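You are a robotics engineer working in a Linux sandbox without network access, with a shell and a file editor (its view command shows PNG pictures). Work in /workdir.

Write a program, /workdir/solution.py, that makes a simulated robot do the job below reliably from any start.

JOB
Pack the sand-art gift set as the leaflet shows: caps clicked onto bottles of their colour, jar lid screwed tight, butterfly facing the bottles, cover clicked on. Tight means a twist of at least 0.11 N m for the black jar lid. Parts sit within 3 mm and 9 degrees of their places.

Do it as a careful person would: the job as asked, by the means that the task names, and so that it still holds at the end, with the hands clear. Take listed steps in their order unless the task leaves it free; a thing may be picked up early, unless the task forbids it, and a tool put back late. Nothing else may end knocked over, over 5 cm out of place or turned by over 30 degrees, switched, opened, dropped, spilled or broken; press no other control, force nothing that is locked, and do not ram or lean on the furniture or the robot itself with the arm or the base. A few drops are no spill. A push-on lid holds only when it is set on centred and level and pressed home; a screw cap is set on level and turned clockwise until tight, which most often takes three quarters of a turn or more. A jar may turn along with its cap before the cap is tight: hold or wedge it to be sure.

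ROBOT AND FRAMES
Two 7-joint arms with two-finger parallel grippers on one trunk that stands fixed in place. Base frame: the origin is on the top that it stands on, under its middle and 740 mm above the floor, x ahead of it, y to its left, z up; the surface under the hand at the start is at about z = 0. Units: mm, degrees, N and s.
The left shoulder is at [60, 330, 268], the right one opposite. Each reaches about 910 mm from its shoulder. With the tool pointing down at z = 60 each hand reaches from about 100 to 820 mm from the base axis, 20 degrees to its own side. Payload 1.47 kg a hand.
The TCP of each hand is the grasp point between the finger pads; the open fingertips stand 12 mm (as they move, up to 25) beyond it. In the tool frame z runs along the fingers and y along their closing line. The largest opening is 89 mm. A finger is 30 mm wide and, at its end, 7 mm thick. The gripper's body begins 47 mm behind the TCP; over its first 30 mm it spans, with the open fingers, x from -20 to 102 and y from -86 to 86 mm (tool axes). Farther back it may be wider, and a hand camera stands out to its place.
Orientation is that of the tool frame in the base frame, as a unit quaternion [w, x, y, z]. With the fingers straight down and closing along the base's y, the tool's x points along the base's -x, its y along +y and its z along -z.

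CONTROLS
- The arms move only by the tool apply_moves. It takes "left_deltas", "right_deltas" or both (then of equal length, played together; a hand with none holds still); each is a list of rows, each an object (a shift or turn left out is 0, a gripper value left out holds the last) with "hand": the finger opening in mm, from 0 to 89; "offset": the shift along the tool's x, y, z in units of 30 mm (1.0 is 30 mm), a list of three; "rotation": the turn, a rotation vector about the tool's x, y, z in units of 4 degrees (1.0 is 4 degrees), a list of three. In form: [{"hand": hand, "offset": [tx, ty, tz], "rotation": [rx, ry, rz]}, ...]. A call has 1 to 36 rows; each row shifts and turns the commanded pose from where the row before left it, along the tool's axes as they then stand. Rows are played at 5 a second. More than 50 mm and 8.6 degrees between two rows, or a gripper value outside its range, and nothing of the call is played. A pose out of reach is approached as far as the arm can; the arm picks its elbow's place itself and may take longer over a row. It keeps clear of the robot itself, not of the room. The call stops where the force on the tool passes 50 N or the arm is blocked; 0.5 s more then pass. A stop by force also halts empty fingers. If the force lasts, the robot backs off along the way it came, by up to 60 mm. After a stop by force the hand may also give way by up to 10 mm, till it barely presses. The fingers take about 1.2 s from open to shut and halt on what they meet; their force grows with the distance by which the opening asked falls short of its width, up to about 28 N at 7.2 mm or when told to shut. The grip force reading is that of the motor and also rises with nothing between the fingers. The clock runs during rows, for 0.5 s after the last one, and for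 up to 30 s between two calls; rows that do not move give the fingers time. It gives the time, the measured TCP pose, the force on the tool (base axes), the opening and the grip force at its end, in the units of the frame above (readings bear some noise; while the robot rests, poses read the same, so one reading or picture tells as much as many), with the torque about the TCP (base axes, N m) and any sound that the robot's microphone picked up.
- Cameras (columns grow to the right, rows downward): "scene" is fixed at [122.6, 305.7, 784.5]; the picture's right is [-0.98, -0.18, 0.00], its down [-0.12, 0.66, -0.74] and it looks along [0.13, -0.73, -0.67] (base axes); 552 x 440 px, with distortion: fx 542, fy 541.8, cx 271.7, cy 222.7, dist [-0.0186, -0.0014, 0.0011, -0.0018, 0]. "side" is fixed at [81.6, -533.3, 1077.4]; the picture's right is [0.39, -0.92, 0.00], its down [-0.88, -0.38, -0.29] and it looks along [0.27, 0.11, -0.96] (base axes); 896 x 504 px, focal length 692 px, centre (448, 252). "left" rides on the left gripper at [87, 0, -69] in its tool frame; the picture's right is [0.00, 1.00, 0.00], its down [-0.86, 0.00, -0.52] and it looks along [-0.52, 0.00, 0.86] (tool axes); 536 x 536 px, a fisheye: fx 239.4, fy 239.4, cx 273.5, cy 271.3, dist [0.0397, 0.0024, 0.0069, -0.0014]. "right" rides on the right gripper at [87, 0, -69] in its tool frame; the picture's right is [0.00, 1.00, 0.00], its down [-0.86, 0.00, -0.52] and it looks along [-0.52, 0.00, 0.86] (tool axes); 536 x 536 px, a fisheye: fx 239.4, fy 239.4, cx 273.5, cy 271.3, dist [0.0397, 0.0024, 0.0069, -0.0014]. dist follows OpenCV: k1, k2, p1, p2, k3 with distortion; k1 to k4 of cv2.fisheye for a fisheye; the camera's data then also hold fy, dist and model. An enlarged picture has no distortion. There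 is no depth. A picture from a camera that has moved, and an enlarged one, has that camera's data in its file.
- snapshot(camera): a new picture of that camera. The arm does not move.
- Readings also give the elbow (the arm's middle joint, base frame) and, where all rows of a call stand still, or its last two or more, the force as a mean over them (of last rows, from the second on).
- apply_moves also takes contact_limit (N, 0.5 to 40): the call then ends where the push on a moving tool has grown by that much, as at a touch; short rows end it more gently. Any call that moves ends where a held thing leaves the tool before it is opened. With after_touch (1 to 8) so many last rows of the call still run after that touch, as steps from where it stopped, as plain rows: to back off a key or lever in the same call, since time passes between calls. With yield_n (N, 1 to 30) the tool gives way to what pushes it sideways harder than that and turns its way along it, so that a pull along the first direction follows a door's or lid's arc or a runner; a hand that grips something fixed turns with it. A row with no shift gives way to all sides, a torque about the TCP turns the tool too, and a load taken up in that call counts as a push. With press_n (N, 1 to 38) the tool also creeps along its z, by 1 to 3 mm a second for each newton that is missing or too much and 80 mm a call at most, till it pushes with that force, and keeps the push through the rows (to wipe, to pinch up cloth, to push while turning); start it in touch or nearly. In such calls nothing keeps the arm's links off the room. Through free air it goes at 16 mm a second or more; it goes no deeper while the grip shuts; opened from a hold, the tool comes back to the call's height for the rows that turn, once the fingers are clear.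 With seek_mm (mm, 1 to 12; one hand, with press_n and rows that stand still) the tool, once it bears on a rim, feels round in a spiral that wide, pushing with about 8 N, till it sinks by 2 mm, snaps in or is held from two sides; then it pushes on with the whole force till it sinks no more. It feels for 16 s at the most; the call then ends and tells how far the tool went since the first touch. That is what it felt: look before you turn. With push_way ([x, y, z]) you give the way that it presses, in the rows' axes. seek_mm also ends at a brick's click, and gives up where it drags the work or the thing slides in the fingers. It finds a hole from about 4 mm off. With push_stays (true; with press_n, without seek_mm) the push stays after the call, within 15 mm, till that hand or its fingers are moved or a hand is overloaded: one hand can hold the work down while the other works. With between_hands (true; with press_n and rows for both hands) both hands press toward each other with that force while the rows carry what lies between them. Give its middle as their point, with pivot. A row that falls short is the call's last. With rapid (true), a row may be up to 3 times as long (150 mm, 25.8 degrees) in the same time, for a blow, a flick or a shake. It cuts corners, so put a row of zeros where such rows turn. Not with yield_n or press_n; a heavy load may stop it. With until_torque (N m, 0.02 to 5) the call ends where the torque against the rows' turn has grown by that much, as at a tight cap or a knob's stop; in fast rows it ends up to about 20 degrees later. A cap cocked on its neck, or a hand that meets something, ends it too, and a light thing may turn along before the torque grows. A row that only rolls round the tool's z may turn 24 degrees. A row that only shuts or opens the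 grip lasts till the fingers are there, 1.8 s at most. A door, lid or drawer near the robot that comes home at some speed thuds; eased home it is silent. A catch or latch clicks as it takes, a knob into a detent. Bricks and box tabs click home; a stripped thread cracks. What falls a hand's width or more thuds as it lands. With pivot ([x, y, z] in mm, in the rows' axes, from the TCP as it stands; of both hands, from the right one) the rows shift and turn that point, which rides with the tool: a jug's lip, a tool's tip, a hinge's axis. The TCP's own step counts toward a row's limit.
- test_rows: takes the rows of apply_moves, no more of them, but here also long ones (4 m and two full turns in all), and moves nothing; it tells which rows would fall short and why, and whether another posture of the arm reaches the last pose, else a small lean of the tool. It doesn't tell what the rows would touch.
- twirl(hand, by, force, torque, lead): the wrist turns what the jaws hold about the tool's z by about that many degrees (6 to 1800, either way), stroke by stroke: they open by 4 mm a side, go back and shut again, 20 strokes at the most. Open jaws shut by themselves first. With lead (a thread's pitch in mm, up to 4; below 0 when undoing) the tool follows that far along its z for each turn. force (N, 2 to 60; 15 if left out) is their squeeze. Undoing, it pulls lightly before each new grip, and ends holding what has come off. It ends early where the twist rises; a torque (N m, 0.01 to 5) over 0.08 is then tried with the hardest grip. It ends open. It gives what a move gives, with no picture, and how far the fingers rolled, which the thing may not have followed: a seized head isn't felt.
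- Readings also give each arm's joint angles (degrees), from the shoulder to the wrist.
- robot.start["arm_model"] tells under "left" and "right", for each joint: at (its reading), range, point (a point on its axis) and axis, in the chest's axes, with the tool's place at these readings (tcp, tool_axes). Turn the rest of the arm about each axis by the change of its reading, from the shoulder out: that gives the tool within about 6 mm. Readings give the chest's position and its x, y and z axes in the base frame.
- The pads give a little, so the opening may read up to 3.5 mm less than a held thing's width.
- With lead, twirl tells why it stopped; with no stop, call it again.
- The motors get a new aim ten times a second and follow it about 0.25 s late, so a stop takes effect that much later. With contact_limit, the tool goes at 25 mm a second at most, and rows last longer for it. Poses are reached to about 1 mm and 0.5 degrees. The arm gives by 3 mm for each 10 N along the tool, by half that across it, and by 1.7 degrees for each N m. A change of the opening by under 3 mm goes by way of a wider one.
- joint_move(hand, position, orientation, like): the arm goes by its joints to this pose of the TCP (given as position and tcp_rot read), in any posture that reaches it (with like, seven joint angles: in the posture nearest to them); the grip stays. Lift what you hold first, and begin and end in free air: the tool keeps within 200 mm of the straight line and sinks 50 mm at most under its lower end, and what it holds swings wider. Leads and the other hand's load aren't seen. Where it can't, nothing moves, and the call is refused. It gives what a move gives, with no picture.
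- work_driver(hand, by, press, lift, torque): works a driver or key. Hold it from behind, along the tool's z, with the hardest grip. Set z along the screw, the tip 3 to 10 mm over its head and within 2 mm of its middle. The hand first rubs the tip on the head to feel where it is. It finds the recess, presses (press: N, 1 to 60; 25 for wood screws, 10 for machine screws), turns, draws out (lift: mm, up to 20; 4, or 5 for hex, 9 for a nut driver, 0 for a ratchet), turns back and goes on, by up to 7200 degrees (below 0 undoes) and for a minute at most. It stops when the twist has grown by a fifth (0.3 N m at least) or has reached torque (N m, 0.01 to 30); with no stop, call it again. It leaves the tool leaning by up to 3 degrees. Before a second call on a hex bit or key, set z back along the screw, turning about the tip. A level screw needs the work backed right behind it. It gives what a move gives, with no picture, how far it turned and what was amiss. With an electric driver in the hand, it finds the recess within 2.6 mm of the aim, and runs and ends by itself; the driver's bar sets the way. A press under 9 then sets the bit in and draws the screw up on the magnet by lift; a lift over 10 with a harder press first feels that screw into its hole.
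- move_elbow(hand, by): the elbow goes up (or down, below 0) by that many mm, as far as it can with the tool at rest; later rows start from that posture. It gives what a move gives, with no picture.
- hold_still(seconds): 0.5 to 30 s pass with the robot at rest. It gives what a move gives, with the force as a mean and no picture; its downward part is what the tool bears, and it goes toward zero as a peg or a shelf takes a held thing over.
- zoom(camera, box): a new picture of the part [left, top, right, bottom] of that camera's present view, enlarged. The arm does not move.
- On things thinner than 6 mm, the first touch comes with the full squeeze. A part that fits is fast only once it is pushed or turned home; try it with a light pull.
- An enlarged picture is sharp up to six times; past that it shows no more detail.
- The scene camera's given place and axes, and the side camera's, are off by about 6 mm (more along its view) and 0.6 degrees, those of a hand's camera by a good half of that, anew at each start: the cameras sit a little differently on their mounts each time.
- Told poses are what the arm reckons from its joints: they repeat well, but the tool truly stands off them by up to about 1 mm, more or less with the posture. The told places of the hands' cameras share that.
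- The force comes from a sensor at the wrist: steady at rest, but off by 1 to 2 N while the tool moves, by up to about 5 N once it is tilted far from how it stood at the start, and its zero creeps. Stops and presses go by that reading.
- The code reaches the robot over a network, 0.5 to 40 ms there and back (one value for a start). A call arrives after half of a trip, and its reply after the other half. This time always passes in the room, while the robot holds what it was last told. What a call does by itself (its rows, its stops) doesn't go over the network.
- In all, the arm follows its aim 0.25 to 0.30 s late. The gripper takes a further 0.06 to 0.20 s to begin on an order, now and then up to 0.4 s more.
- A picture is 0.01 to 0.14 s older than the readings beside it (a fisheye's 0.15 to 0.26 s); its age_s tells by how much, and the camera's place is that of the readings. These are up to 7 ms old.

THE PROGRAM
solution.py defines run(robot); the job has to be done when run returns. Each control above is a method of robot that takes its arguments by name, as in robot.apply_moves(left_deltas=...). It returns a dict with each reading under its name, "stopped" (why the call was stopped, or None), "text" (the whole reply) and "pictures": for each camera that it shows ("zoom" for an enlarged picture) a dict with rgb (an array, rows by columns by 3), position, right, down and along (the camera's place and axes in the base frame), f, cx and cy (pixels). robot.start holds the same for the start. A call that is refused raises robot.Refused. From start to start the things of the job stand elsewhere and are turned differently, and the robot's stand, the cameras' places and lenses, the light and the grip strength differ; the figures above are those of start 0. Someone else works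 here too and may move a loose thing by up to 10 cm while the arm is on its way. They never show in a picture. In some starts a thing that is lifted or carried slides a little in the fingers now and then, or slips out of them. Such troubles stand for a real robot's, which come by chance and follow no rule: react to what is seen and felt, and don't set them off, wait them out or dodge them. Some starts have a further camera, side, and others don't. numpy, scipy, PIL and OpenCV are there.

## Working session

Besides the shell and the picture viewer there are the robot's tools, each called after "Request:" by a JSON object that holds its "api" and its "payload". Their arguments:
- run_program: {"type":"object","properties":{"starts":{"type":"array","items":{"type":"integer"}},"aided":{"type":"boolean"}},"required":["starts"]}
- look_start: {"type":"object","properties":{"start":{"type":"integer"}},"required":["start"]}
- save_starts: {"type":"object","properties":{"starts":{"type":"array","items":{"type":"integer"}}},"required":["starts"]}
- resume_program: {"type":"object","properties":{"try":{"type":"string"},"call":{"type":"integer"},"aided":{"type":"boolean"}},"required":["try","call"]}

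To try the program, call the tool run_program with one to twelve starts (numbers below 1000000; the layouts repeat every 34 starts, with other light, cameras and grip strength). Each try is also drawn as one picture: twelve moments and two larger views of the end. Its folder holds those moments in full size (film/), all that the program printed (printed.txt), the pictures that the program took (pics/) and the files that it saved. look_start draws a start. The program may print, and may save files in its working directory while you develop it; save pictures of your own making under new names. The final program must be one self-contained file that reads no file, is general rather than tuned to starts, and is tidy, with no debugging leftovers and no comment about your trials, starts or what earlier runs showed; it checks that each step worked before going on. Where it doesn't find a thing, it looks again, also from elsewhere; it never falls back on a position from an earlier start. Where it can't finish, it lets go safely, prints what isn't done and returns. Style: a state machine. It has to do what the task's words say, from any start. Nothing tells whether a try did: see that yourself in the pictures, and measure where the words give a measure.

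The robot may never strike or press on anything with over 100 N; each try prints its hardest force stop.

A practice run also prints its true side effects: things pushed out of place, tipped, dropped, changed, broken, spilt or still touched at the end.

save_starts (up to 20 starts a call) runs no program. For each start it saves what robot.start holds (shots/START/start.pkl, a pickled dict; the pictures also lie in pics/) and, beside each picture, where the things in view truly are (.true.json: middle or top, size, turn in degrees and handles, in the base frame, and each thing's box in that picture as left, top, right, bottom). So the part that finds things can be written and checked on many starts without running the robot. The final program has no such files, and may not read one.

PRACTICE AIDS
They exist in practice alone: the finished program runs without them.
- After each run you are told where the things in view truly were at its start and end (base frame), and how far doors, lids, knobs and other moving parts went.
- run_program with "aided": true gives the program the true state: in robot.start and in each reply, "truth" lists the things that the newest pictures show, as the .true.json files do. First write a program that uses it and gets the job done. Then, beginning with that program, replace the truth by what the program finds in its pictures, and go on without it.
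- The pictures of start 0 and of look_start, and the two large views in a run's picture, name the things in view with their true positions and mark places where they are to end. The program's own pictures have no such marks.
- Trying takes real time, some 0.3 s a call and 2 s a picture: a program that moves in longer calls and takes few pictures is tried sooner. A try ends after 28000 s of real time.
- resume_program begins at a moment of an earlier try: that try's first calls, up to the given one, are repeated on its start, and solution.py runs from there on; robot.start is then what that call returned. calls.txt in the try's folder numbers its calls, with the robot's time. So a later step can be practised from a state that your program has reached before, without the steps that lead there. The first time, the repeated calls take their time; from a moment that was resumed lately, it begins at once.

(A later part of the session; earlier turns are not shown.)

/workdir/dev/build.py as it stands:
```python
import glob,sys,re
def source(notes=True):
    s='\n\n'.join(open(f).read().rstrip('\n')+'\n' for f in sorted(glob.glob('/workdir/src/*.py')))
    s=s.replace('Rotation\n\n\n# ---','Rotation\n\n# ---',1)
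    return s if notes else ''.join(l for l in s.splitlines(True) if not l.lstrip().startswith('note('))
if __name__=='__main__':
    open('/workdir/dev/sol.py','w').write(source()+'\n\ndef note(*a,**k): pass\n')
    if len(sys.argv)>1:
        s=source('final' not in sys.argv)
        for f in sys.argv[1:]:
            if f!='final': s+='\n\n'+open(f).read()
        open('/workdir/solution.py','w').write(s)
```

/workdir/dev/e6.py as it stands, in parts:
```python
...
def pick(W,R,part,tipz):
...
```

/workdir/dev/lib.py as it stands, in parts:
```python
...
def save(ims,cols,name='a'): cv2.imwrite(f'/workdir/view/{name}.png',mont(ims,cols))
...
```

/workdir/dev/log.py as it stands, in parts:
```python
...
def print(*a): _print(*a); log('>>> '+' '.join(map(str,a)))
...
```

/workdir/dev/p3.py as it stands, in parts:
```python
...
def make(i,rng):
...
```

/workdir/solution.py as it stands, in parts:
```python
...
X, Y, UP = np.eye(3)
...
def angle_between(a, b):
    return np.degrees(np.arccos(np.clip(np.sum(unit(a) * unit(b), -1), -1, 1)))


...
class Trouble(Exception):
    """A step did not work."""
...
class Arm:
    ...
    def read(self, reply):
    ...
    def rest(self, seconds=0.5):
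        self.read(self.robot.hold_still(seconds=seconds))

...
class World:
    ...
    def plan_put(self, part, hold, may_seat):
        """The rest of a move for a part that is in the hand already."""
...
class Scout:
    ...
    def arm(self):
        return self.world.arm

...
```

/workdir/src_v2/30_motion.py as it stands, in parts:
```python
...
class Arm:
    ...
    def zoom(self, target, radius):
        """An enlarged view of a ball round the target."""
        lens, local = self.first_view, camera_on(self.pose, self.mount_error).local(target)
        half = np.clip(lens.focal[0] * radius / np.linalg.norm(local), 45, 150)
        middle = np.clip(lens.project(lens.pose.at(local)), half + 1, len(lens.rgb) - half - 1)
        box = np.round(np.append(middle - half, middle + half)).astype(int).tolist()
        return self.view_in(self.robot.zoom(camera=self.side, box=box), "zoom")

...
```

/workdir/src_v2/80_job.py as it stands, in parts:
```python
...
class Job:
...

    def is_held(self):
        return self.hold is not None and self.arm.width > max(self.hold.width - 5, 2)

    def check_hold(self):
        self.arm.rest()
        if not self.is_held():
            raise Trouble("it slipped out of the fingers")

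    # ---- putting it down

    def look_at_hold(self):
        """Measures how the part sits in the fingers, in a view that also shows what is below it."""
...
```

View /workdir/view/ends.png

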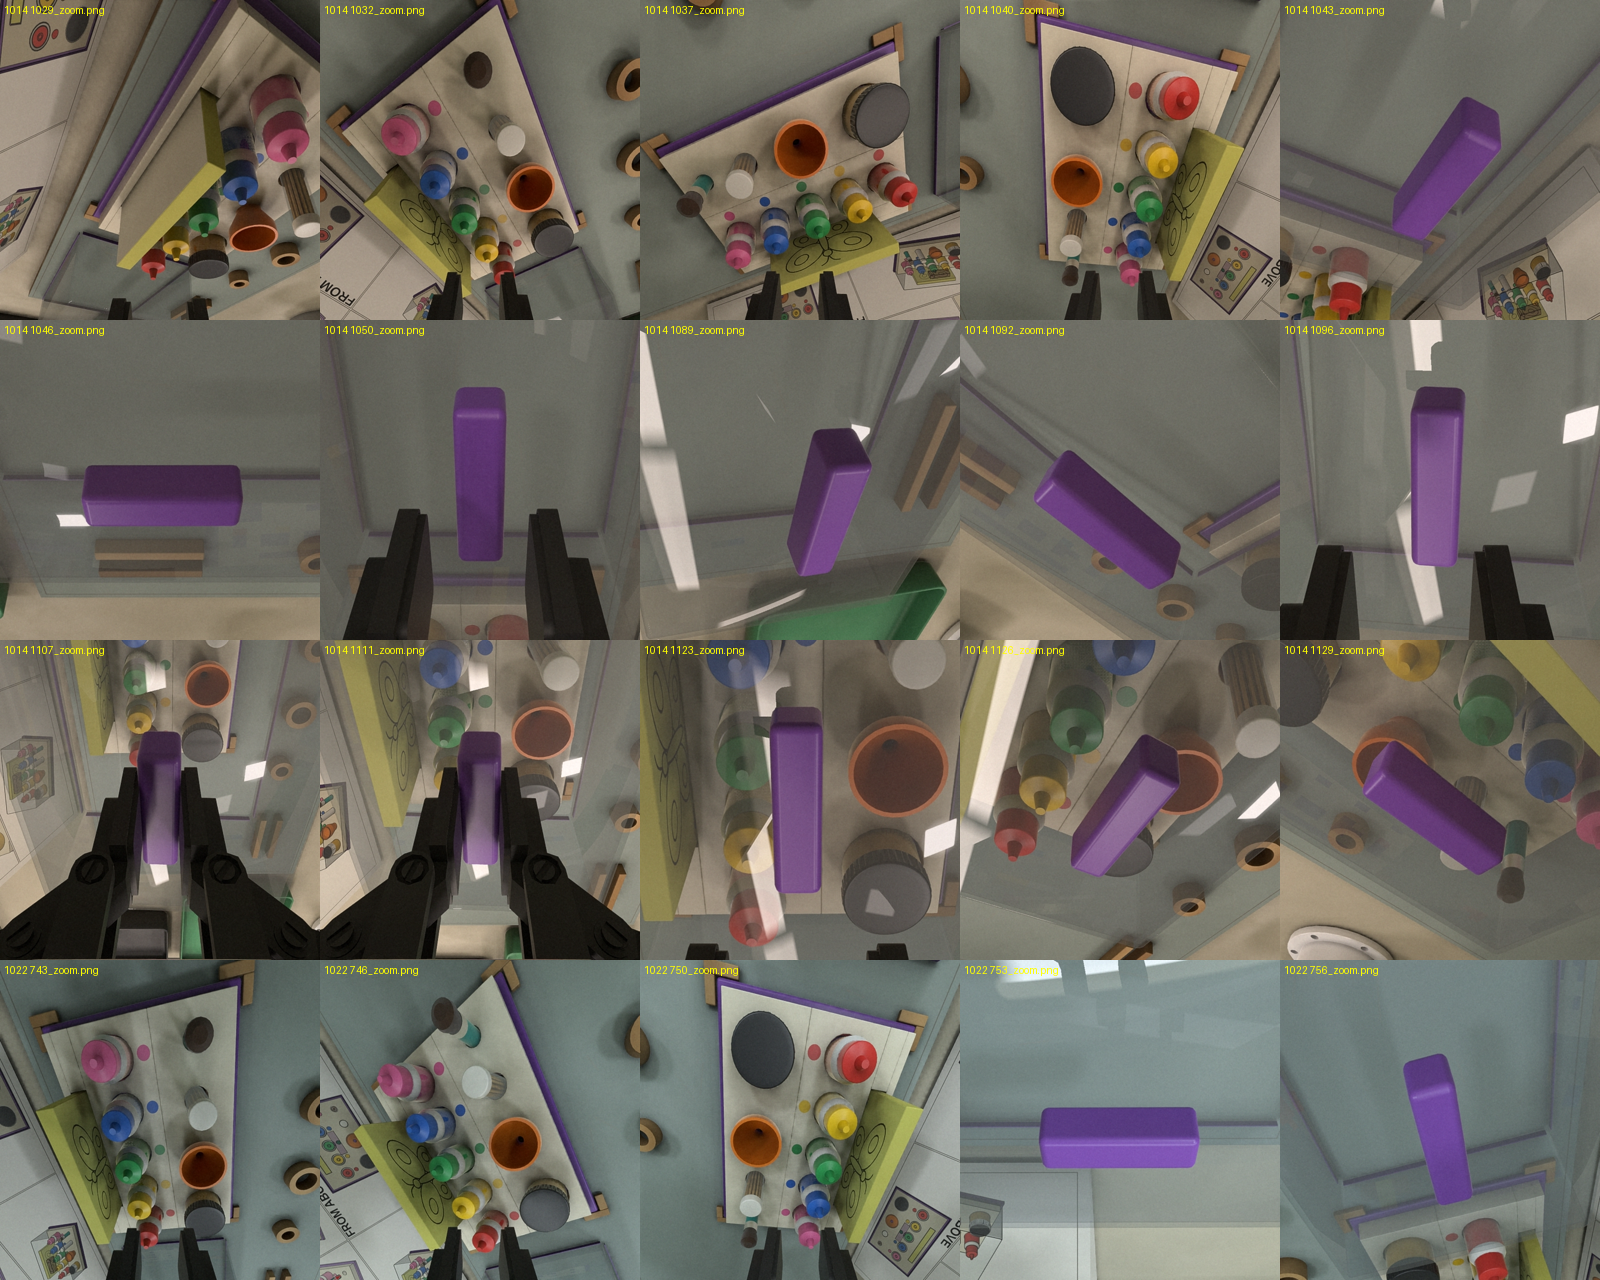

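View /workdir/view/ends2.png

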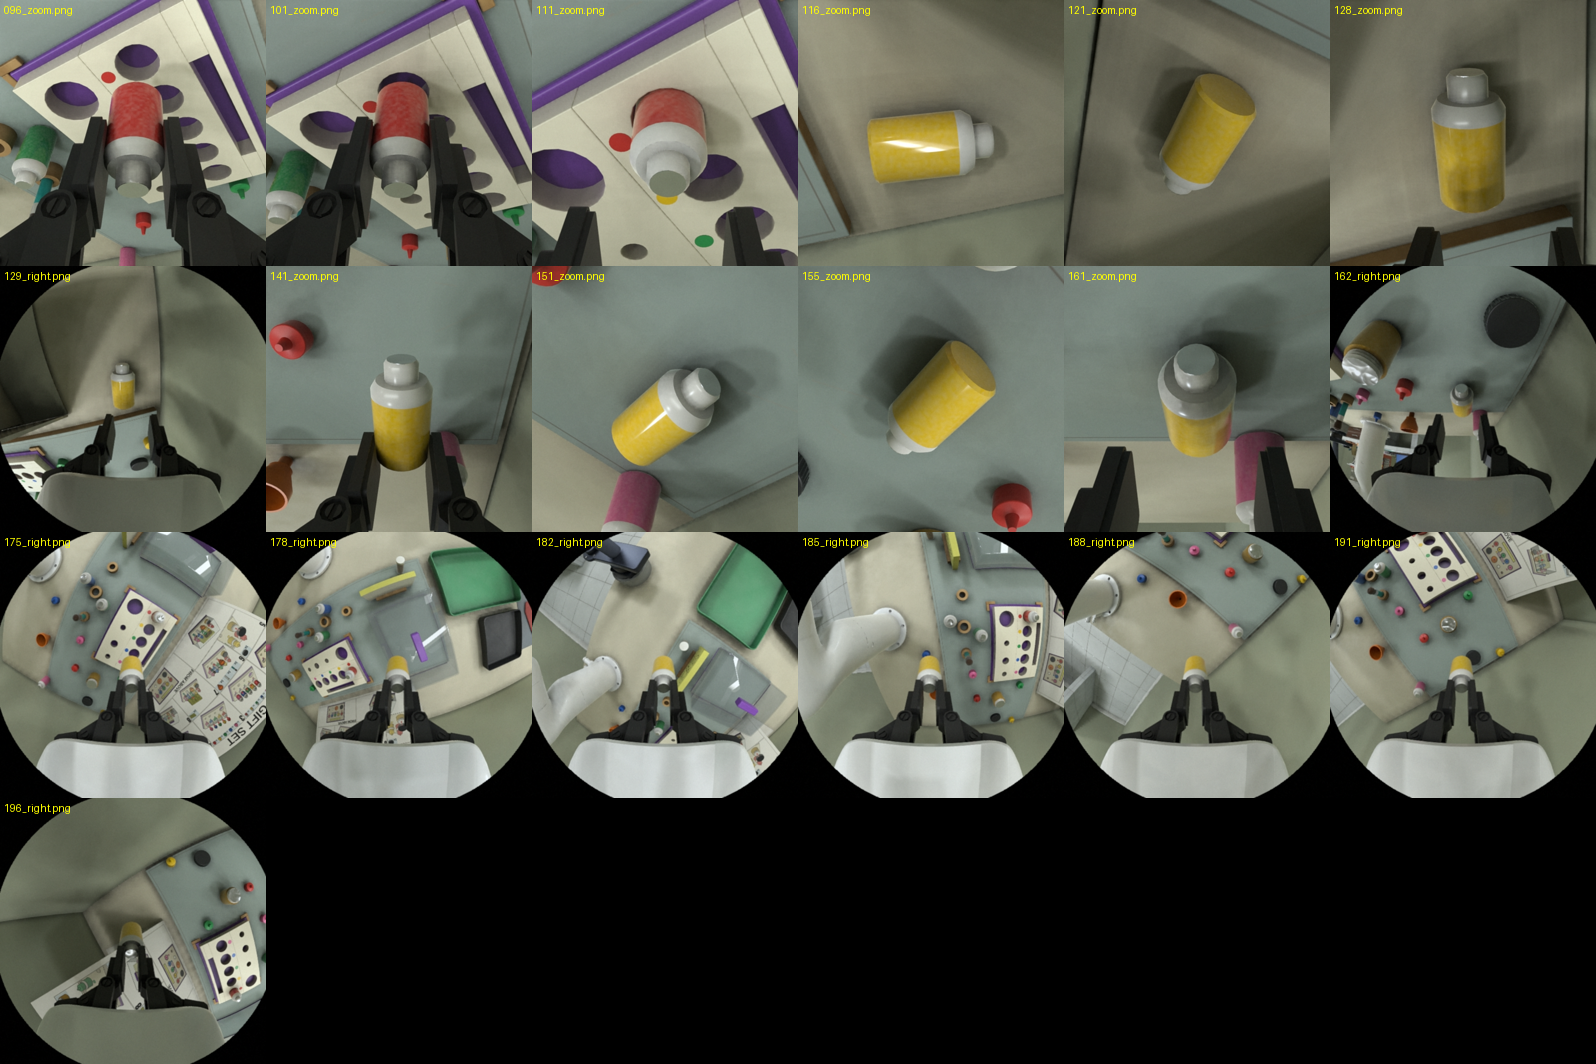

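```bash
cd /workdir; python3 - <<'E'
p='src/80_job.py'; s=open(p).read()
old='''    def is_held(self):
        return self.hold is not None and self.arm.width > max(self.hold.width - 5, 2)

    def check_hold(self):
        self.arm.rest()
        if not self.is_held():
            raise Trouble("it slipped out of the fingers")
'''
new='''    def is_held(self):
        return self.hold is not None and self.arm.width > 2

    def check_hold(self):
        self.arm.rest()
        if not self.is_held():
            raise Trouble("it slipped out of the fingers")
        if self.arm.width < self.hold.width - 5:
            self.hold = self.hold._replace(width=self.arm.width)
            raise Trouble("it has slipped, and hangs by a thinner spot")
'''
assert old in s
open(p,'w').write(s.replace(old,new))
E
python3 dev/build.py; (cd dev; timeout 40 python3 - <<'E'
from p3 import *
rng=np.random.default_rng(0); W,rb=make(0,rng); W.unknown=[]
for name,w in (('red bottle',14.3),('lid',11.2),('card',4.0)):
    p=next(p for p in W.parts if p.name==name); h=min((h for h in p.shape.holds if 50<angle_between(h.pose.axis,-UP)<60 or name!='red bottle'),key=lambda h:h.cost)._replace(width=w)
    m=W.plan_put(p,h,False); print(name,m.put.part.p.round(),round(m.put.part.tilt),m.put.opening,m.seats,flush=True)
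E
); python3 dev/build.py final; cp solution.py dev/final_v3.py; diff dev/final_v2.py solution.py
```

```text
red bottle [  93. -608.   11.] 60 24.3 False
lid [ 461. -622.   18.] 0 21.2 False
card [ 116. -608.    0.] 0 14.0 False
1983c1983
<         return self.hold is not None and self.arm.width > max(self.hold.width - 5, 2)
---
>         return self.hold is not None and self.arm.width > 2
1988a1989,1991
>         if self.arm.width < self.hold.width - 5:
>             self.hold = self.hold._replace(width=self.arm.width)
>             raise Trouble("it has slipped, and hangs by a thinner spot")
```

```bash
cd /workdir && cmp solution.py dev/final_v3.py && echo same && diff dev/final_v2.py dev/final_v3.py; python3 -c "import ast;ast.parse(open('solution.py').read());print('ok')"; wc -l solution.py
```

```text
same
1983c1983
<         return self.hold is not None and self.arm.width > max(self.hold.width - 5, 2)
---
>         return self.hold is not None and self.arm.width > 2
1988a1989,1991
>         if self.arm.width < self.hold.width - 5:
>             self.hold = self.hold._replace(width=self.arm.width)
>             raise Trouble("it has slipped, and hangs by a thinner spot")
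ok
2159 solution.py
```

Request:
{"api": "run_program", "payload": {"starts": [1020,1023,1024,1025,1026,1027,1028,1029,1030,1031,1032], "aided": false}}

```text
start 1020: the program ran to its end; ended at 978 s after 763 calls; force stops 0; side effects: none; picture: runs/052_start1020/film.png
truly, at the start (base frame, mm): red sand bottle middle [307.0, -698.0, 39.0], turned -164.0 degrees; yellow sand bottle middle [569.0, -690.0, 14.0], turned -97.0 degrees; green sand bottle middle [306.0, -376.0, 39.0], turned -150.0 degrees; blue sand bottle middle [240.0, -337.0, 39.0], turned 35.0 degrees; pink sand bottle middle [208.0, -686.0, 39.0], turned -4.0 degrees; glitter jar middle [369.0, -585.0, 33.0], turned -105.0 degrees; orange funnel middle [176.0, -535.0, 22.0], turned -72.0 degrees; stick tube middle [229.0, -112.0, 46.0], turned 115.0 degrees; teal brush middle [271.0, -425.0, 47.0], turned -90.0 degrees; butterfly card pack middle [271.0, -155.0, 51.0], turned -90.0 degrees; red nozzle cap middle [300.0, -581.0, 25.0], turned -47.0 degrees; yellow nozzle cap middle [452.0, -719.0, 25.0], turned -41.0 degrees; green nozzle cap middle [445.0, -547.0, 25.0], turned -18.0 degrees; blue nozzle cap middle [162.0, -421.0, 13.0], turned 27.0 degrees; pink nozzle cap middle [286.0, -489.0, 25.0], turned -115.0 degrees; black jar lid middle [379.0, -693.0, 18.0], turned 24.0 degrees
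truly, at the end (base frame, mm): red sand bottle middle [437.0, -338.0, 45.0], turned -159.0 degrees; yellow sand bottle middle [437.0, -376.0, 45.0], turned -2.0 degrees; green sand bottle middle [438.0, -414.0, 45.0], turned 152.0 degrees; blue sand bottle middle [437.0, -452.0, 45.0], turned 128.0 degrees; pink sand bottle middle [438.0, -490.0, 45.0], turned -132.0 degrees; glitter jar middle [378.0, -344.0, 39.0], turned 8.0 degrees; orange funnel middle [376.0, -404.0, 42.0], turned -119.0 degrees; stick tube middle [377.0, -451.0, 52.0], turned 19.0 degrees; teal brush middle [376.0, -491.0, 53.0], turned -139.0 degrees; butterfly card pack middle [473.0, -414.0, 57.0], turned -90.0 degrees; red nozzle cap middle [437.0, -338.0, 75.0], turned -54.0 degrees; yellow nozzle cap middle [437.0, -376.0, 75.0], turned 161.0 degrees; green nozzle cap middle [438.0, -414.0, 75.0], turned -15.0 degrees; blue nozzle cap middle [437.0, -452.0, 75.0], turned -26.0 degrees; pink nozzle cap middle [438.0, -490.0, 75.0], turned 171.0 degrees; black jar lid middle [378.0, -344.0, 58.0], turned 75.0 degrees
The gift set is packed.

start 1023: the program ran to its end; ended at 1083 s after 824 calls; force stops 0; side effects: none; picture: runs/052_start1023/film.png
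truly, at the start (base frame, mm): red sand bottle middle [154.0, -175.0, 14.0], turned 89.0 degrees; yellow sand bottle middle [562.0, -450.0, 27.0], turned 51.0 degrees; green sand bottle middle [416.0, -305.0, 39.0], turned 73.0 degrees; blue sand bottle middle [270.0, -222.0, 39.0], turned 145.0 degrees; pink sand bottle middle [558.0, -401.0, 27.0], turned 91.0 degrees; glitter jar middle [345.0, -453.0, 33.0], turned 0.0 degrees; orange funnel middle [219.0, 68.0, 34.0], turned -103.0 degrees; stick tube middle [237.0, -381.0, 46.0], turned 66.0 degrees; teal brush middle [271.0, -175.0, 47.0], turned -90.0 degrees; butterfly card pack middle [271.0, 95.0, 51.0], turned -90.0 degrees; red nozzle cap middle [301.0, -277.0, 25.0], turned 30.0 degrees; yellow nozzle cap middle [276.0, -427.0, 25.0], turned 141.0 degrees; green nozzle cap middle [228.0, -64.0, 25.0], turned 151.0 degrees; blue nozzle cap middle [429.0, -382.0, 25.0], turned 173.0 degrees; pink nozzle cap middle [511.0, -340.0, 25.0], turned 90.0 degrees; black jar lid middle [197.0, -250.0, 14.0], turned 52.0 degrees
truly, at the end (base frame, mm): red sand bottle middle [437.0, -87.0, 45.0], turned 160.0 degrees; yellow sand bottle middle [437.0, -126.0, 45.0], turned -120.0 degrees; green sand bottle middle [437.0, -164.0, 45.0], turned 173.0 degrees; blue sand bottle middle [437.0, -200.0, 45.0], turned 152.0 degrees; pink sand bottle middle [437.0, -238.0, 45.0], turned 80.0 degrees; glitter jar middle [377.0, -92.0, 39.0], turned -112.0 degrees; orange funnel middle [377.0, -153.0, 42.0], turned -59.0 degrees; stick tube middle [376.0, -202.0, 52.0], turned 150.0 degrees; teal brush middle [376.0, -242.0, 53.0], turned -33.0 degrees; butterfly card pack middle [472.0, -163.0, 57.0], turned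 -90.0 degrees; red nozzle cap middle [437.0, -87.0, 75.0], turned 105.0 degrees; yellow nozzle cap middle [437.0, -126.0, 75.0], turned -153.0 degrees; green nozzle cap middle [437.0, -164.0, 75.0], turned -151.0 degrees; blue nozzle cap middle [437.0, -200.0, 75.0], turned -169.0 degrees; pink nozzle cap middle [437.0, -238.0, 75.0], turned -171.0 degrees; black jar lid middle [377.0, -92.0, 58.0], turned -101.0 degrees
INSPECT, red bottle: not where it was seen
The gift set is packed.

start 1024: the program ran to its end; ended at 1097 s after 833 calls; force stops 0; side effects: none; picture: runs/052_start1024/film.png
truly, at the start (base frame, mm): red sand bottle middle [324.0, -500.0, 39.0], turned 83.0 degrees; yellow sand bottle middle [157.0, -468.0, 14.0], turned 83.0 degrees; green sand bottle middle [172.0, -304.0, 14.0], turned 96.0 degrees; blue sand bottle middle [295.0, -372.0, 39.0], turned 17.0 degrees; pink sand bottle middle [424.0, -346.0, 39.0], turned 1.0 degrees; glitter jar middle [537.0, -467.0, 21.0], turned -135.0 degrees; orange funnel middle [225.0, -141.0, 34.0], turned 2.0 degrees; stick tube middle [176.0, -236.0, 34.0], turned 120.0 degrees; teal brush middle [271.0, -225.0, 47.0], turned -90.0 degrees; butterfly card pack middle [271.0, 45.0, 51.0], turned -90.0 degrees; red nozzle cap middle [532.0, -526.0, 17.0], turned 78.0 degrees; yellow nozzle cap middle [407.0, -443.0, 25.0], turned 44.0 degrees; green nozzle cap middle [286.0, -293.0, 25.0], turned -170.0 degrees; blue nozzle cap middle [218.0, -374.0, 25.0], turned -113.0 degrees; pink nozzle cap middle [358.0, -409.0, 25.0], turned 151.0 degrees; black jar lid middle [273.0, -435.0, 18.0], turned -109.0 degrees
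truly, at the end (base frame, mm): red sand bottle middle [437.0, -136.0, 45.0], turned 7.0 degrees; yellow sand bottle middle [437.0, -174.0, 45.0], turned -48.0 degrees; green sand bottle middle [437.0, -211.0, 45.0], turned -27.0 degrees; blue sand bottle middle [437.0, -250.0, 45.0], turned 82.0 degrees; pink sand bottle middle [437.0, -288.0, 45.0], turned 153.0 degrees; glitter jar middle [378.0, -141.0, 39.0], turned -103.0 degrees; orange funnel middle [377.0, -202.0, 42.0], turned 22.0 degrees; stick tube middle [377.0, -250.0, 52.0], turned 160.0 degrees; teal brush middle [377.0, -291.0, 53.0], turned -51.0 degrees; butterfly card pack middle [473.0, -213.0, 57.0], turned -90.0 degrees; red nozzle cap middle [437.0, -136.0, 75.0], turned 119.0 degrees; yellow nozzle cap middle [437.0, -174.0, 75.0], turned 143.0 degrees; green nozzle cap middle [437.0, -211.0, 75.0], turned -76.0 degrees; blue nozzle cap middle [437.0, -250.0, 75.0], turned -12.0 degrees; pink nozzle cap middle [437.0, -288.0, 75.0], turned -119.0 degrees; black jar lid middle [378.0, -141.0, 58.0], turned 101.0 degrees
The gift set is packed.

start 1025: the program ran to its end; ended at 1009 s after 778 calls; force stops 0; side effects: none; picture: runs/052_start1025/film.png
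truly, at the start (base frame, mm): red sand bottle middle [303.0, -351.0, 39.0], turned 93.0 degrees; yellow sand bottle middle [272.0, -305.0, 39.0], turned 102.0 degrees; green sand bottle middle [462.0, -369.0, 39.0], turned 28.0 degrees; blue sand bottle middle [401.0, -503.0, 39.0], turned -167.0 degrees; pink sand bottle middle [457.0, -507.0, 39.0], turned -14.0 degrees; glitter jar middle [561.0, -463.0, 21.0], turned -13.0 degrees; orange funnel middle [209.0, 7.0, 34.0], turned 143.0 degrees; stick tube middle [190.0, -438.0, 34.0], turned -144.0 degrees; teal brush middle [271.0, -225.0, 47.0], turned -90.0 degrees; butterfly card pack middle [271.0, 45.0, 51.0], turned -90.0 degrees; red nozzle cap middle [311.0, -245.0, 25.0], turned 80.0 degrees; yellow nozzle cap middle [330.0, -494.0, 25.0], turned 111.0 degrees; green nozzle cap middle [212.0, -173.0, 25.0], turned -76.0 degrees; blue nozzle cap middle [512.0, -459.0, 25.0], turned 10.0 degrees; pink nozzle cap middle [178.0, -387.0, 13.0], turned -86.0 degrees; black jar lid middle [214.0, -505.0, 18.0], turned -88.0 degrees
truly, at the end (base frame, mm): red sand bottle middle [436.0, -137.0, 45.0], turned 96.0 degrees; yellow sand bottle middle [437.0, -175.0, 45.0], turned -38.0 degrees; green sand bottle middle [436.0, -213.0, 45.0], turned 150.0 degrees; blue sand bottle middle [436.0, -252.0, 45.0], turned -151.0 degrees; pink sand bottle middle [436.0, -289.0, 45.0], turned 15.0 degrees; glitter jar middle [377.0, -142.0, 39.0], turned -83.0 degrees; orange funnel middle [375.0, -204.0, 42.0], turned 154.0 degrees; stick tube middle [375.0, -251.0, 52.0], turned -42.0 degrees; teal brush middle [376.0, -291.0, 53.0], turned -51.0 degrees; butterfly card pack middle [473.0, -214.0, 57.0],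 turned -90.0 degrees; red nozzle cap middle [437.0, -137.0, 75.0], turned 15.0 degrees; yellow nozzle cap middle [437.0, -175.0, 75.0], turned 138.0 degrees; green nozzle cap middle [436.0, -213.0, 75.0], turned -15.0 degrees; blue nozzle cap middle [436.0, -252.0, 75.0], turned 93.0 degrees; pink nozzle cap middle [436.0, -289.0, 75.0], turned -6.0 degrees; black jar lid middle [377.0, -142.0, 58.0], turned -17.0 degrees
APPROACH, red bottle: no longer there
The jar has slid in the fingers.
The gift set is packed.

start 1026: the program ran to its end; ended at 1015 s after 792 calls; force stops 0; side effects: none; picture: runs/052_start1026/film.png
truly, at the start (base frame, mm): red sand bottle middle [175.0, -433.0, 14.0], turned 98.0 degrees; yellow sand bottle middle [383.0, -429.0, 39.0], turned -39.0 degrees; green sand bottle middle [421.0, -527.0, 39.0], turned -69.0 degrees; blue sand bottle middle [186.0, -243.0, 27.0], turned 112.0 degrees; pink sand bottle middle [169.0, -485.0, 14.0], turned -89.0 degrees; glitter jar middle [482.0, -500.0, 33.0], turned 164.0 degrees; orange funnel middle [181.0, -79.0, 22.0], turned 142.0 degrees; stick tube middle [208.0, -9.0, 46.0], turned -133.0 degrees; teal brush middle [271.0, -225.0, 47.0], turned -90.0 degrees; butterfly card pack middle [271.0, 45.0, 51.0], turned -90.0 degrees; red nozzle cap middle [283.0, -337.0, 25.0], turned 119.0 degrees; yellow nozzle cap middle [366.0, -350.0, 25.0], turned -63.0 degrees; green nozzle cap middle [258.0, -280.0, 25.0], turned -180.0 degrees; blue nozzle cap middle [170.0, -180.0, 13.0], turned -76.0 degrees; pink nozzle cap middle [476.0, -419.0, 25.0], turned -83.0 degrees; black jar lid middle [259.0, -427.0, 18.0], turned -122.0 degrees
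truly, at the end (base frame, mm): red sand bottle middle [436.0, -136.0, 45.0], turned 102.0 degrees; yellow sand bottle middle [438.0, -173.0, 45.0], turned 63.0 degrees; green sand bottle middle [437.0, -213.0, 45.0], turned 167.0 degrees; blue sand bottle middle [438.0, -249.0, 45.0], turned 121.0 degrees; pink sand bottle middle [437.0, -287.0, 45.0], turned -138.0 degrees; glitter jar middle [378.0, -142.0, 39.0], turned 49.0 degrees; orange funnel middle [376.0, -203.0, 42.0], turned 123.0 degrees; stick tube middle [376.0, -249.0, 52.0], turned -134.0 degrees; teal brush middle [376.0, -290.0, 53.0], turned -39.0 degrees; butterfly card pack middle [473.0, -212.0, 57.0], turned -90.0 degrees; red nozzle cap middle [436.0, -136.0, 75.0], turned 11.0 degrees; yellow nozzle cap middle [438.0, -173.0, 75.0], turned 99.0 degrees; green nozzle cap middle [437.0, -213.0, 75.0], turned -144.0 degrees; blue nozzle cap middle [438.0, -249.0, 75.0], turned -23.0 degrees; pink nozzle cap middle [437.0, -287.0, 75.0], turned 6.0 degrees; black jar lid middle [378.0, -142.0, 58.0], turned 101.0 degrees
The gift set is packed.

start 1027: the program ran to its end; ended at 1037 s after 802 calls; force stops 0; side effects: none; picture: runs/052_start1027/film.png
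truly, at the start (base frame, mm): red sand bottle middle [164.0, -562.0, 27.0], turned 57.0 degrees; yellow sand bottle middle [246.0, -693.0, 39.0], turned 104.0 degrees; green sand bottle middle [186.0, -351.0, 27.0], turned 83.0 degrees; blue sand bottle middle [286.0, -628.0, 39.0], turned -142.0 degrees; pink sand bottle middle [414.0, -618.0, 39.0], turned -107.0 degrees; glitter jar middle [248.0, -527.0, 33.0], turned 1.0 degrees; orange funnel middle [237.0, -285.0, 34.0], turned 57.0 degrees; stick tube middle [172.0, -258.0, 34.0], turned -22.0 degrees; teal brush middle [271.0, -425.0, 47.0], turned -90.0 degrees; butterfly card pack middle [271.0, -155.0, 51.0], turned -90.0 degrees; red nozzle cap middle [552.0, -651.0, 13.0], turned -128.0 degrees; yellow nozzle cap middle [226.0, -466.0, 25.0], turned -109.0 degrees; green nozzle cap middle [313.0, -403.0, 25.0], turned -111.0 degrees; blue nozzle cap middle [420.0, -576.0, 25.0], turned -174.0 degrees; pink nozzle cap middle [544.0, -699.0, 13.0], turned 87.0 degrees; black jar lid middle [201.0, -633.0, 16.0], turned 87.0 degrees
truly, at the end (base frame, mm): red sand bottle middle [437.0, -336.0, 45.0], turned 118.0 degrees; yellow sand bottle middle [437.0, -375.0, 45.0], turned -26.0 degrees; green sand bottle middle [437.0, -413.0, 45.0], turned 147.0 degrees; blue sand bottle middle [437.0, -451.0, 45.0], turned -158.0 degrees; pink sand bottle middle [437.0, -488.0, 45.0], turned -76.0 degrees; glitter jar middle [376.0, -342.0, 39.0], turned -11.0 degrees; orange funnel middle [376.0, -403.0, 42.0], turned -30.0 degrees; stick tube middle [376.0, -451.0, 52.0], turned -101.0 degrees; teal brush middle [376.0, -490.0, 53.0], turned -143.0 degrees; butterfly card pack middle [473.0, -413.0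, 57.0], turned -90.0 degrees; red nozzle cap middle [437.0, -336.0, 75.0], turned -40.0 degrees; yellow nozzle cap middle [437.0, -375.0, 75.0], turned -127.0 degrees; green nozzle cap middle [437.0, -413.0, 75.0], turned 156.0 degrees; blue nozzle cap middle [437.0, -451.0, 75.0], turned 160.0 degrees; pink nozzle cap middle [437.0, -488.0, 75.0], turned -81.0 degrees; black jar lid middle [376.0, -342.0, 58.0], turned -99.0 degrees
APPROACH, red bottle: no longer there
The gift set is packed.

start 1028: the program ran to its end; ended at 947 s after 730 calls; force stops 0; side effects: none; picture: runs/052_start1028/film.png
truly, at the start (base frame, mm): red sand bottle middle [301.0, -264.0, 39.0], turned 65.0 degrees; yellow sand bottle middle [429.0, -531.0, 39.0], turned -122.0 degrees; green sand bottle middle [509.0, -399.0, 39.0], turned 12.0 degrees; blue sand bottle middle [250.0, -323.0, 39.0], turned 153.0 degrees; pink sand bottle middle [190.0, -386.0, 27.0], turned -138.0 degrees; glitter jar middle [429.0, -435.0, 33.0], turned 18.0 degrees; orange funnel middle [176.0, -97.0, 22.0], turned -5.0 degrees; stick tube middle [256.0, -276.0, 46.0], turned 124.0 degrees; teal brush middle [271.0, -225.0, 47.0], turned -90.0 degrees; butterfly card pack middle [271.0, 45.0, 51.0], turned -90.0 degrees; red nozzle cap middle [382.0, -501.0, 25.0], turned -173.0 degrees; yellow nozzle cap middle [179.0, -334.0, 13.0], turned -174.0 degrees; green nozzle cap middle [273.0, -401.0, 25.0], turned -117.0 degrees; blue nozzle cap middle [188.0, -469.0, 13.0], turned 74.0 degrees; pink nozzle cap middle [268.0, -511.0, 25.0], turned 76.0 degrees; black jar lid middle [364.0, -410.0, 18.0], turned 125.0 degrees
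truly, at the end (base frame, mm): red sand bottle middle [438.0, -137.0, 45.0], turned 121.0 degrees; yellow sand bottle middle [437.0, -173.0, 45.0], turned 119.0 degrees; green sand bottle middle [437.0, -212.0, 45.0], turned 123.0 degrees; blue sand bottle middle [437.0, -250.0, 45.0], turned -90.0 degrees; pink sand bottle middle [437.0, -289.0, 45.0], turned -77.0 degrees; glitter jar middle [378.0, -141.0, 39.0], turned 57.0 degrees; orange funnel middle [376.0, -203.0, 42.0], turned -94.0 degrees; stick tube middle [377.0, -250.0, 52.0], turned -168.0 degrees; teal brush middle [377.0, -290.0, 53.0], turned -39.0 degrees; butterfly card pack middle [473.0, -213.0, 57.0], turned -90.0 degrees; red nozzle cap middle [438.0, -137.0, 75.0], turned 58.0 degrees; yellow nozzle cap middle [437.0, -173.0, 75.0], turned -85.0 degrees; green nozzle cap middle [437.0, -212.0, 75.0], turned -22.0 degrees; blue nozzle cap middle [437.0, -250.0, 75.0], turned 166.0 degrees; pink nozzle cap middle [437.0, -289.0, 75.0], turned -49.0 degrees; black jar lid middle [378.0, -141.0, 58.0], turned -21.0 degrees
The gift set is packed.

start 1029: the program ran to its end; ended at 1193 s after 908 calls; force stops 0; side effects: none; picture: runs/052_start1029/film.png
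truly, at the start (base frame, mm): red sand bottle middle [302.0, -88.0, 39.0], turned 170.0 degrees; yellow sand bottle middle [550.0, -453.0, 27.0], turned -28.0 degrees; green sand bottle middle [261.0, -314.0, 39.0], turned -166.0 degrees; blue sand bottle middle [487.0, -332.0, 39.0], turned 16.0 degrees; pink sand bottle middle [312.0, -344.0, 39.0], turned -107.0 degrees; glitter jar middle [167.0, -336.0, 21.0], turned -60.0 degrees; orange funnel middle [397.0, -358.0, 34.0], turned 39.0 degrees; stick tube middle [172.0, 72.0, 9.0], turned 89.0 degrees; teal brush middle [271.0, -175.0, 47.0], turned -90.0 degrees; butterfly card pack middle [271.0, 95.0, 51.0], turned -90.0 degrees; red nozzle cap middle [176.0, -440.0, 13.0], turned -2.0 degrees; yellow nozzle cap middle [212.0, -402.0, 25.0], turned 9.0 degrees; green nozzle cap middle [166.0, -181.0, 13.0], turned 179.0 degrees; blue nozzle cap middle [176.0, -141.0, 13.0], turned -56.0 degrees; pink nozzle cap middle [188.0, -481.0, 13.0], turned 107.0 degrees; black jar lid middle [296.0, -467.0, 18.0], turned -57.0 degrees
truly, at the end (base frame, mm): red sand bottle middle [438.0, -86.0, 45.0], turned -174.0 degrees; yellow sand bottle middle [437.0, -124.0, 45.0], turned -64.0 degrees; green sand bottle middle [437.0, -162.0, 45.0], turned -9.0 degrees; blue sand bottle middle [437.0, -200.0, 45.0], turned 135.0 degrees; pink sand bottle middle [437.0, -238.0, 45.0], turned -16.0 degrees; glitter jar middle [378.0, -92.0, 39.0], turned -80.0 degrees; orange funnel middle [377.0, -152.0, 42.0], turned 91.0 degrees; stick tube middle [376.0, -200.0, 52.0], turned 152.0 degrees; teal brush middle [376.0, -241.0, 53.0], turned -78.0 degrees; butterfly card pack middle [473.0, -164.0, 57.0], turned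 -91.0 degrees; red nozzle cap middle [438.0, -86.0, 75.0], turned 121.0 degrees; yellow nozzle cap middle [437.0, -124.0, 75.0], turned 101.0 degrees; green nozzle cap middle [437.0, -162.0, 75.0], turned -149.0 degrees; blue nozzle cap middle [437.0, -200.0, 75.0], turned -173.0 degrees; pink nozzle cap middle [437.0, -238.0, 75.0], turned 138.0 degrees; black jar lid middle [378.0, -92.0, 58.0], turned 35.0 degrees
The yellow bottle has slid in the fingers.
APPROACH, green bottle: no longer there
The gift set is packed.

start 1030: the program ran to its end; ended at 964 s after 761 calls; force stops 0; side effects: none; picture: runs/052_start1030/film.png
truly, at the start (base frame, mm): red sand bottle middle [557.0, -513.0, 14.0], turned 91.0 degrees; yellow sand bottle middle [555.0, -444.0, 27.0], turned 70.0 degrees; green sand bottle middle [421.0, -408.0, 39.0], turned -95.0 degrees; blue sand bottle middle [360.0, -422.0, 39.0], turned 142.0 degrees; pink sand bottle middle [270.0, -440.0, 39.0], turned -63.0 degrees; glitter jar middle [447.0, -517.0, 33.0], turned 25.0 degrees; orange funnel middle [184.0, -173.0, 14.0], turned 55.0 degrees; stick tube middle [176.0, -3.0, 34.0], turned -60.0 degrees; teal brush middle [271.0, -225.0, 47.0], turned -90.0 degrees; butterfly card pack middle [271.0, 45.0, 51.0], turned -90.0 degrees; red nozzle cap middle [227.0, -494.0, 25.0], turned -177.0 degrees; yellow nozzle cap middle [279.0, -302.0, 25.0], turned 140.0 degrees; green nozzle cap middle [190.0, -431.0, 13.0], turned 24.0 degrees; blue nozzle cap middle [184.0, -240.0, 13.0], turned 166.0 degrees; pink nozzle cap middle [182.0, -287.0, 13.0], turned 48.0 degrees; black jar lid middle [432.0, -353.0, 18.0], turned -87.0 degrees
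truly, at the end (base frame, mm): red sand bottle middle [437.0, -137.0, 45.0], turned -178.0 degrees; yellow sand bottle middle [436.0, -175.0, 45.0], turned -109.0 degrees; green sand bottle middle [437.0, -213.0, 45.0], turned 20.0 degrees; blue sand bottle middle [436.0, -251.0, 45.0], turned -125.0 degrees; pink sand bottle middle [436.0, -289.0, 45.0], turned 33.0 degrees; glitter jar middle [378.0, -142.0, 39.0], turned -79.0 degrees; orange funnel middle [377.0, -204.0, 42.0], turned 105.0 degrees; stick tube middle [376.0, -252.0, 52.0], turned -32.0 degrees; teal brush middle [376.0, -291.0, 53.0], turned -43.0 degrees; butterfly card pack middle [472.0, -213.0, 57.0], turned -90.0 degrees; red nozzle cap middle [437.0, -137.0, 75.0], turned -158.0 degrees; yellow nozzle cap middle [436.0, -175.0, 75.0], turned 58.0 degrees; green nozzle cap middle [437.0, -213.0, 75.0], turned 141.0 degrees; blue nozzle cap middle [436.0, -251.0, 75.0], turned -119.0 degrees; pink nozzle cap middle [436.0, -289.0, 75.0], turned 127.0 degrees; black jar lid middle [378.0, -142.0, 58.0], turned -143.0 degrees
The gift set is packed.

start 1031: the program ran to its end; ended at 1154 s after 877 calls; force stops 0; side effects: none; picture: runs/052_start1031/film.png
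truly, at the start (base frame, mm): red sand bottle middle [381.0, -466.0, 39.0], turned -142.0 degrees; yellow sand bottle middle [397.0, -528.0, 39.0], turned 110.0 degrees; green sand bottle middle [235.0, -131.0, 39.0], turned -50.0 degrees; blue sand bottle middle [251.0, -303.0, 39.0], turned 73.0 degrees; pink sand bottle middle [564.0, -528.0, 14.0], turned 91.0 degrees; glitter jar middle [182.0, -343.0, 21.0], turned 53.0 degrees; orange funnel middle [176.0, -166.0, 22.0], turned 84.0 degrees; stick tube middle [380.0, -418.0, 46.0], turned -85.0 degrees; teal brush middle [271.0, -225.0, 47.0], turned -90.0 degrees; butterfly card pack middle [271.0, 45.0, 51.0], turned -90.0 degrees; red nozzle cap middle [485.0, -363.0, 25.0], turned 90.0 degrees; yellow nozzle cap middle [190.0, -219.0, 13.0], turned 91.0 degrees; green nozzle cap middle [284.0, -193.0, 25.0], turned -176.0 degrees; blue nozzle cap middle [186.0, -540.0, 11.0], turned 115.0 degrees; pink nozzle cap middle [306.0, -376.0, 25.0], turned 48.0 degrees; black jar lid middle [200.0, -410.0, 16.0], turned 147.0 degrees
truly, at the end (base frame, mm): red sand bottle middle [437.0, -136.0, 45.0], turned -147.0 degrees; yellow sand bottle middle [437.0, -175.0, 45.0], turned -67.0 degrees; green sand bottle middle [437.0, -212.0, 45.0], turned 38.0 degrees; blue sand bottle middle [438.0, -251.0, 45.0], turned 161.0 degrees; pink sand bottle middle [437.0, -288.0, 45.0], turned -116.0 degrees; glitter jar middle [378.0, -142.0, 39.0], turned 32.0 degrees; orange funnel middle [377.0, -203.0, 42.0], turned 78.0 degrees; stick tube middle [376.0, -251.0, 52.0], turned 57.0 degrees; teal brush middle [376.0, -292.0, 53.0], turned -39.0 degrees; butterfly card pack middle [474.0, -212.0, 57.0], turned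 -90.0 degrees; red nozzle cap middle [437.0, -136.0, 75.0], turned -125.0 degrees; yellow nozzle cap middle [437.0, -175.0, 75.0], turned 175.0 degrees; green nozzle cap middle [437.0, -212.0, 75.0], turned -176.0 degrees; blue nozzle cap middle [438.0, -251.0, 75.0], turned -57.0 degrees; pink nozzle cap middle [437.0, -288.0, 75.0], turned 130.0 degrees; black jar lid middle [378.0, -142.0, 58.0], turned 12.0 degrees
CARRY, blue cap: the arm was stopped on its way (stopped (right hand): the held thing left the tool; the commanded pose is now the measured one)
The gift set is packed.

start 1032: the program ran to its end; ended at 1064 s after 829 calls; force stops 0; side effects: none; picture: runs/052_start1032/film.png
truly, at the start (base frame, mm): red sand bottle middle [217.0, -266.0, 39.0], turned -125.0 degrees; yellow sand bottle middle [570.0, -575.0, 27.0], turned -36.0 degrees; green sand bottle middle [210.0, -518.0, 39.0], turned -105.0 degrees; blue sand bottle middle [316.0, -546.0, 39.0], turned 173.0 degrees; pink sand bottle middle [155.0, -622.0, 14.0], turned 94.0 degrees; glitter jar middle [463.0, -473.0, 33.0], turned 101.0 degrees; orange funnel middle [166.0, -90.0, 22.0], turned -64.0 degrees; stick tube middle [312.0, -437.0, 46.0], turned 5.0 degrees; teal brush middle [271.0, -325.0, 47.0], turned -90.0 degrees; butterfly card pack middle [271.0, -55.0, 51.0], turned -90.0 degrees; red nozzle cap middle [252.0, -431.0, 25.0], turned 147.0 degrees; yellow nozzle cap middle [311.0, -234.0, 25.0], turned 174.0 degrees; green nozzle cap middle [175.0, -423.0, 11.0], turned 95.0 degrees; blue nozzle cap middle [180.0, -564.0, 13.0], turned 176.0 degrees; pink nozzle cap middle [423.0, -610.0, 25.0], turned 80.0 degrees; black jar lid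 middle [331.0, -600.0, 18.0], turned -90.0 degrees
truly, at the end (base frame, mm): red sand bottle middle [436.0, -236.0, 45.0], turned -154.0 degrees; yellow sand bottle middle [438.0, -275.0, 45.0], turned -61.0 degrees; green sand bottle middle [438.0, -314.0, 45.0], turned -143.0 degrees; blue sand bottle middle [438.0, -351.0, 45.0], turned -72.0 degrees; pink sand bottle middle [438.0, -390.0, 45.0], turned 74.0 degrees; glitter jar middle [378.0, -242.0, 39.0], turned 94.0 degrees; orange funnel middle [378.0, -303.0, 42.0], turned -75.0 degrees; stick tube middle [378.0, -350.0, 52.0], turned -53.0 degrees; teal brush middle [376.0, -391.0, 53.0], turned -157.0 degrees; butterfly card pack middle [473.0, -313.0, 57.0], turned -90.0 degrees; red nozzle cap middle [436.0, -236.0, 75.0], turned 104.0 degrees; yellow nozzle cap middle [438.0, -275.0, 75.0], turned -109.0 degrees; green nozzle cap middle [438.0, -314.0, 75.0], turned 24.0 degrees; blue nozzle cap middle [438.0, -351.0, 75.0], turned -94.0 degrees; pink nozzle cap middle [438.0, -390.0, 75.0], turned -73.0 degrees; black jar lid middle [378.0, -242.0, 58.0], turned -66.0 degrees
The card has slid in the fingers.
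The gift set is packed.
```

```bash
cd /workdir && cat > /tmp/mont.py <<'E'
import glob,os
from PIL import Image, ImageDraw
runs=sorted(glob.glob('runs/052_start*'))
def mont(pick,name,size=400,cols=4):
    rows=(len(runs)+cols-1)//cols
    M=Image.new('RGB',(cols*size,rows*size),'white')
    for i,r in enumerate(runs):
        p=pick(r)
        im=Image.open(p).convert('RGB'); im.thumbnail((size,size))
        ImageDraw.Draw(im).text((4,4),os.path.basename(r)+' '+os.path.basename(p),fill=(255,0,0))
        M.paste(im,((i%cols)*size,(i//cols)*size))
    M.save(name)
mont(lambda r:sorted(glob.glob(r+'/pics/*zoom.png'),key=lambda p:int(os.path.basename(p).split('_')[0]))[-1],'/tmp/m_last.png')
print(os.listdir(runs[0]), sorted(os.listdir(runs[0]+'/film')))
E
python3 /tmp/mont.py; for r in runs/052_start*; do echo "== $r"; cat $r/printed.txt; grep -ci "click" $r/calls.txt; done; tail -5 runs/052_start1032/calls.txt | cut -c1-300
```

```text
['film', 'calls.txt', 'solution.py', 'printed.txt', 'pics', 'film.png'] ['00_0s.png', '01_36s.png', '02_81s.png', '03_123s.png', '04_175s.png', '05_243s.png', '06_304s.png', '07_419s.png', '08_572s.png', '09_752s.png', '10_836s.png', '11_978s.png']
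== runs/052_start1020
The gift set is packed.
0
== runs/052_start1023
INSPECT, red bottle: not where it was seen
The gift set is packed.
0
== runs/052_start1024
The gift set is packed.
0
== runs/052_start1025
APPROACH, red bottle: no longer there
The jar has slid in the fingers.
The gift set is packed.
0
== runs/052_start1026
The gift set is packed.
0
== runs/052_start1027
APPROACH, red bottle: no longer there
The gift set is packed.
0
== runs/052_start1028
The gift set is packed.
0
== runs/052_start1029
The yellow bottle has slid in the fingers.
APPROACH, green bottle: no longer there
The gift set is packed.
0
== runs/052_start1030
The gift set is packed.
0
== runs/052_start1031
CARRY, blue cap: the arm was stopped on its way (stopped (right hand): the held thing left the tool; the commanded pose is now the measured one)
The gift set is packed.
0
== runs/052_start1032
The card has slid in the fingers.
The gift set is packed.
0
825 1060.0 s apply_moves
826 1061.1 s hold_still
827 1061.1 s zoom
828 1062.8 s joint_move
829 1063.8 s hold_still
```

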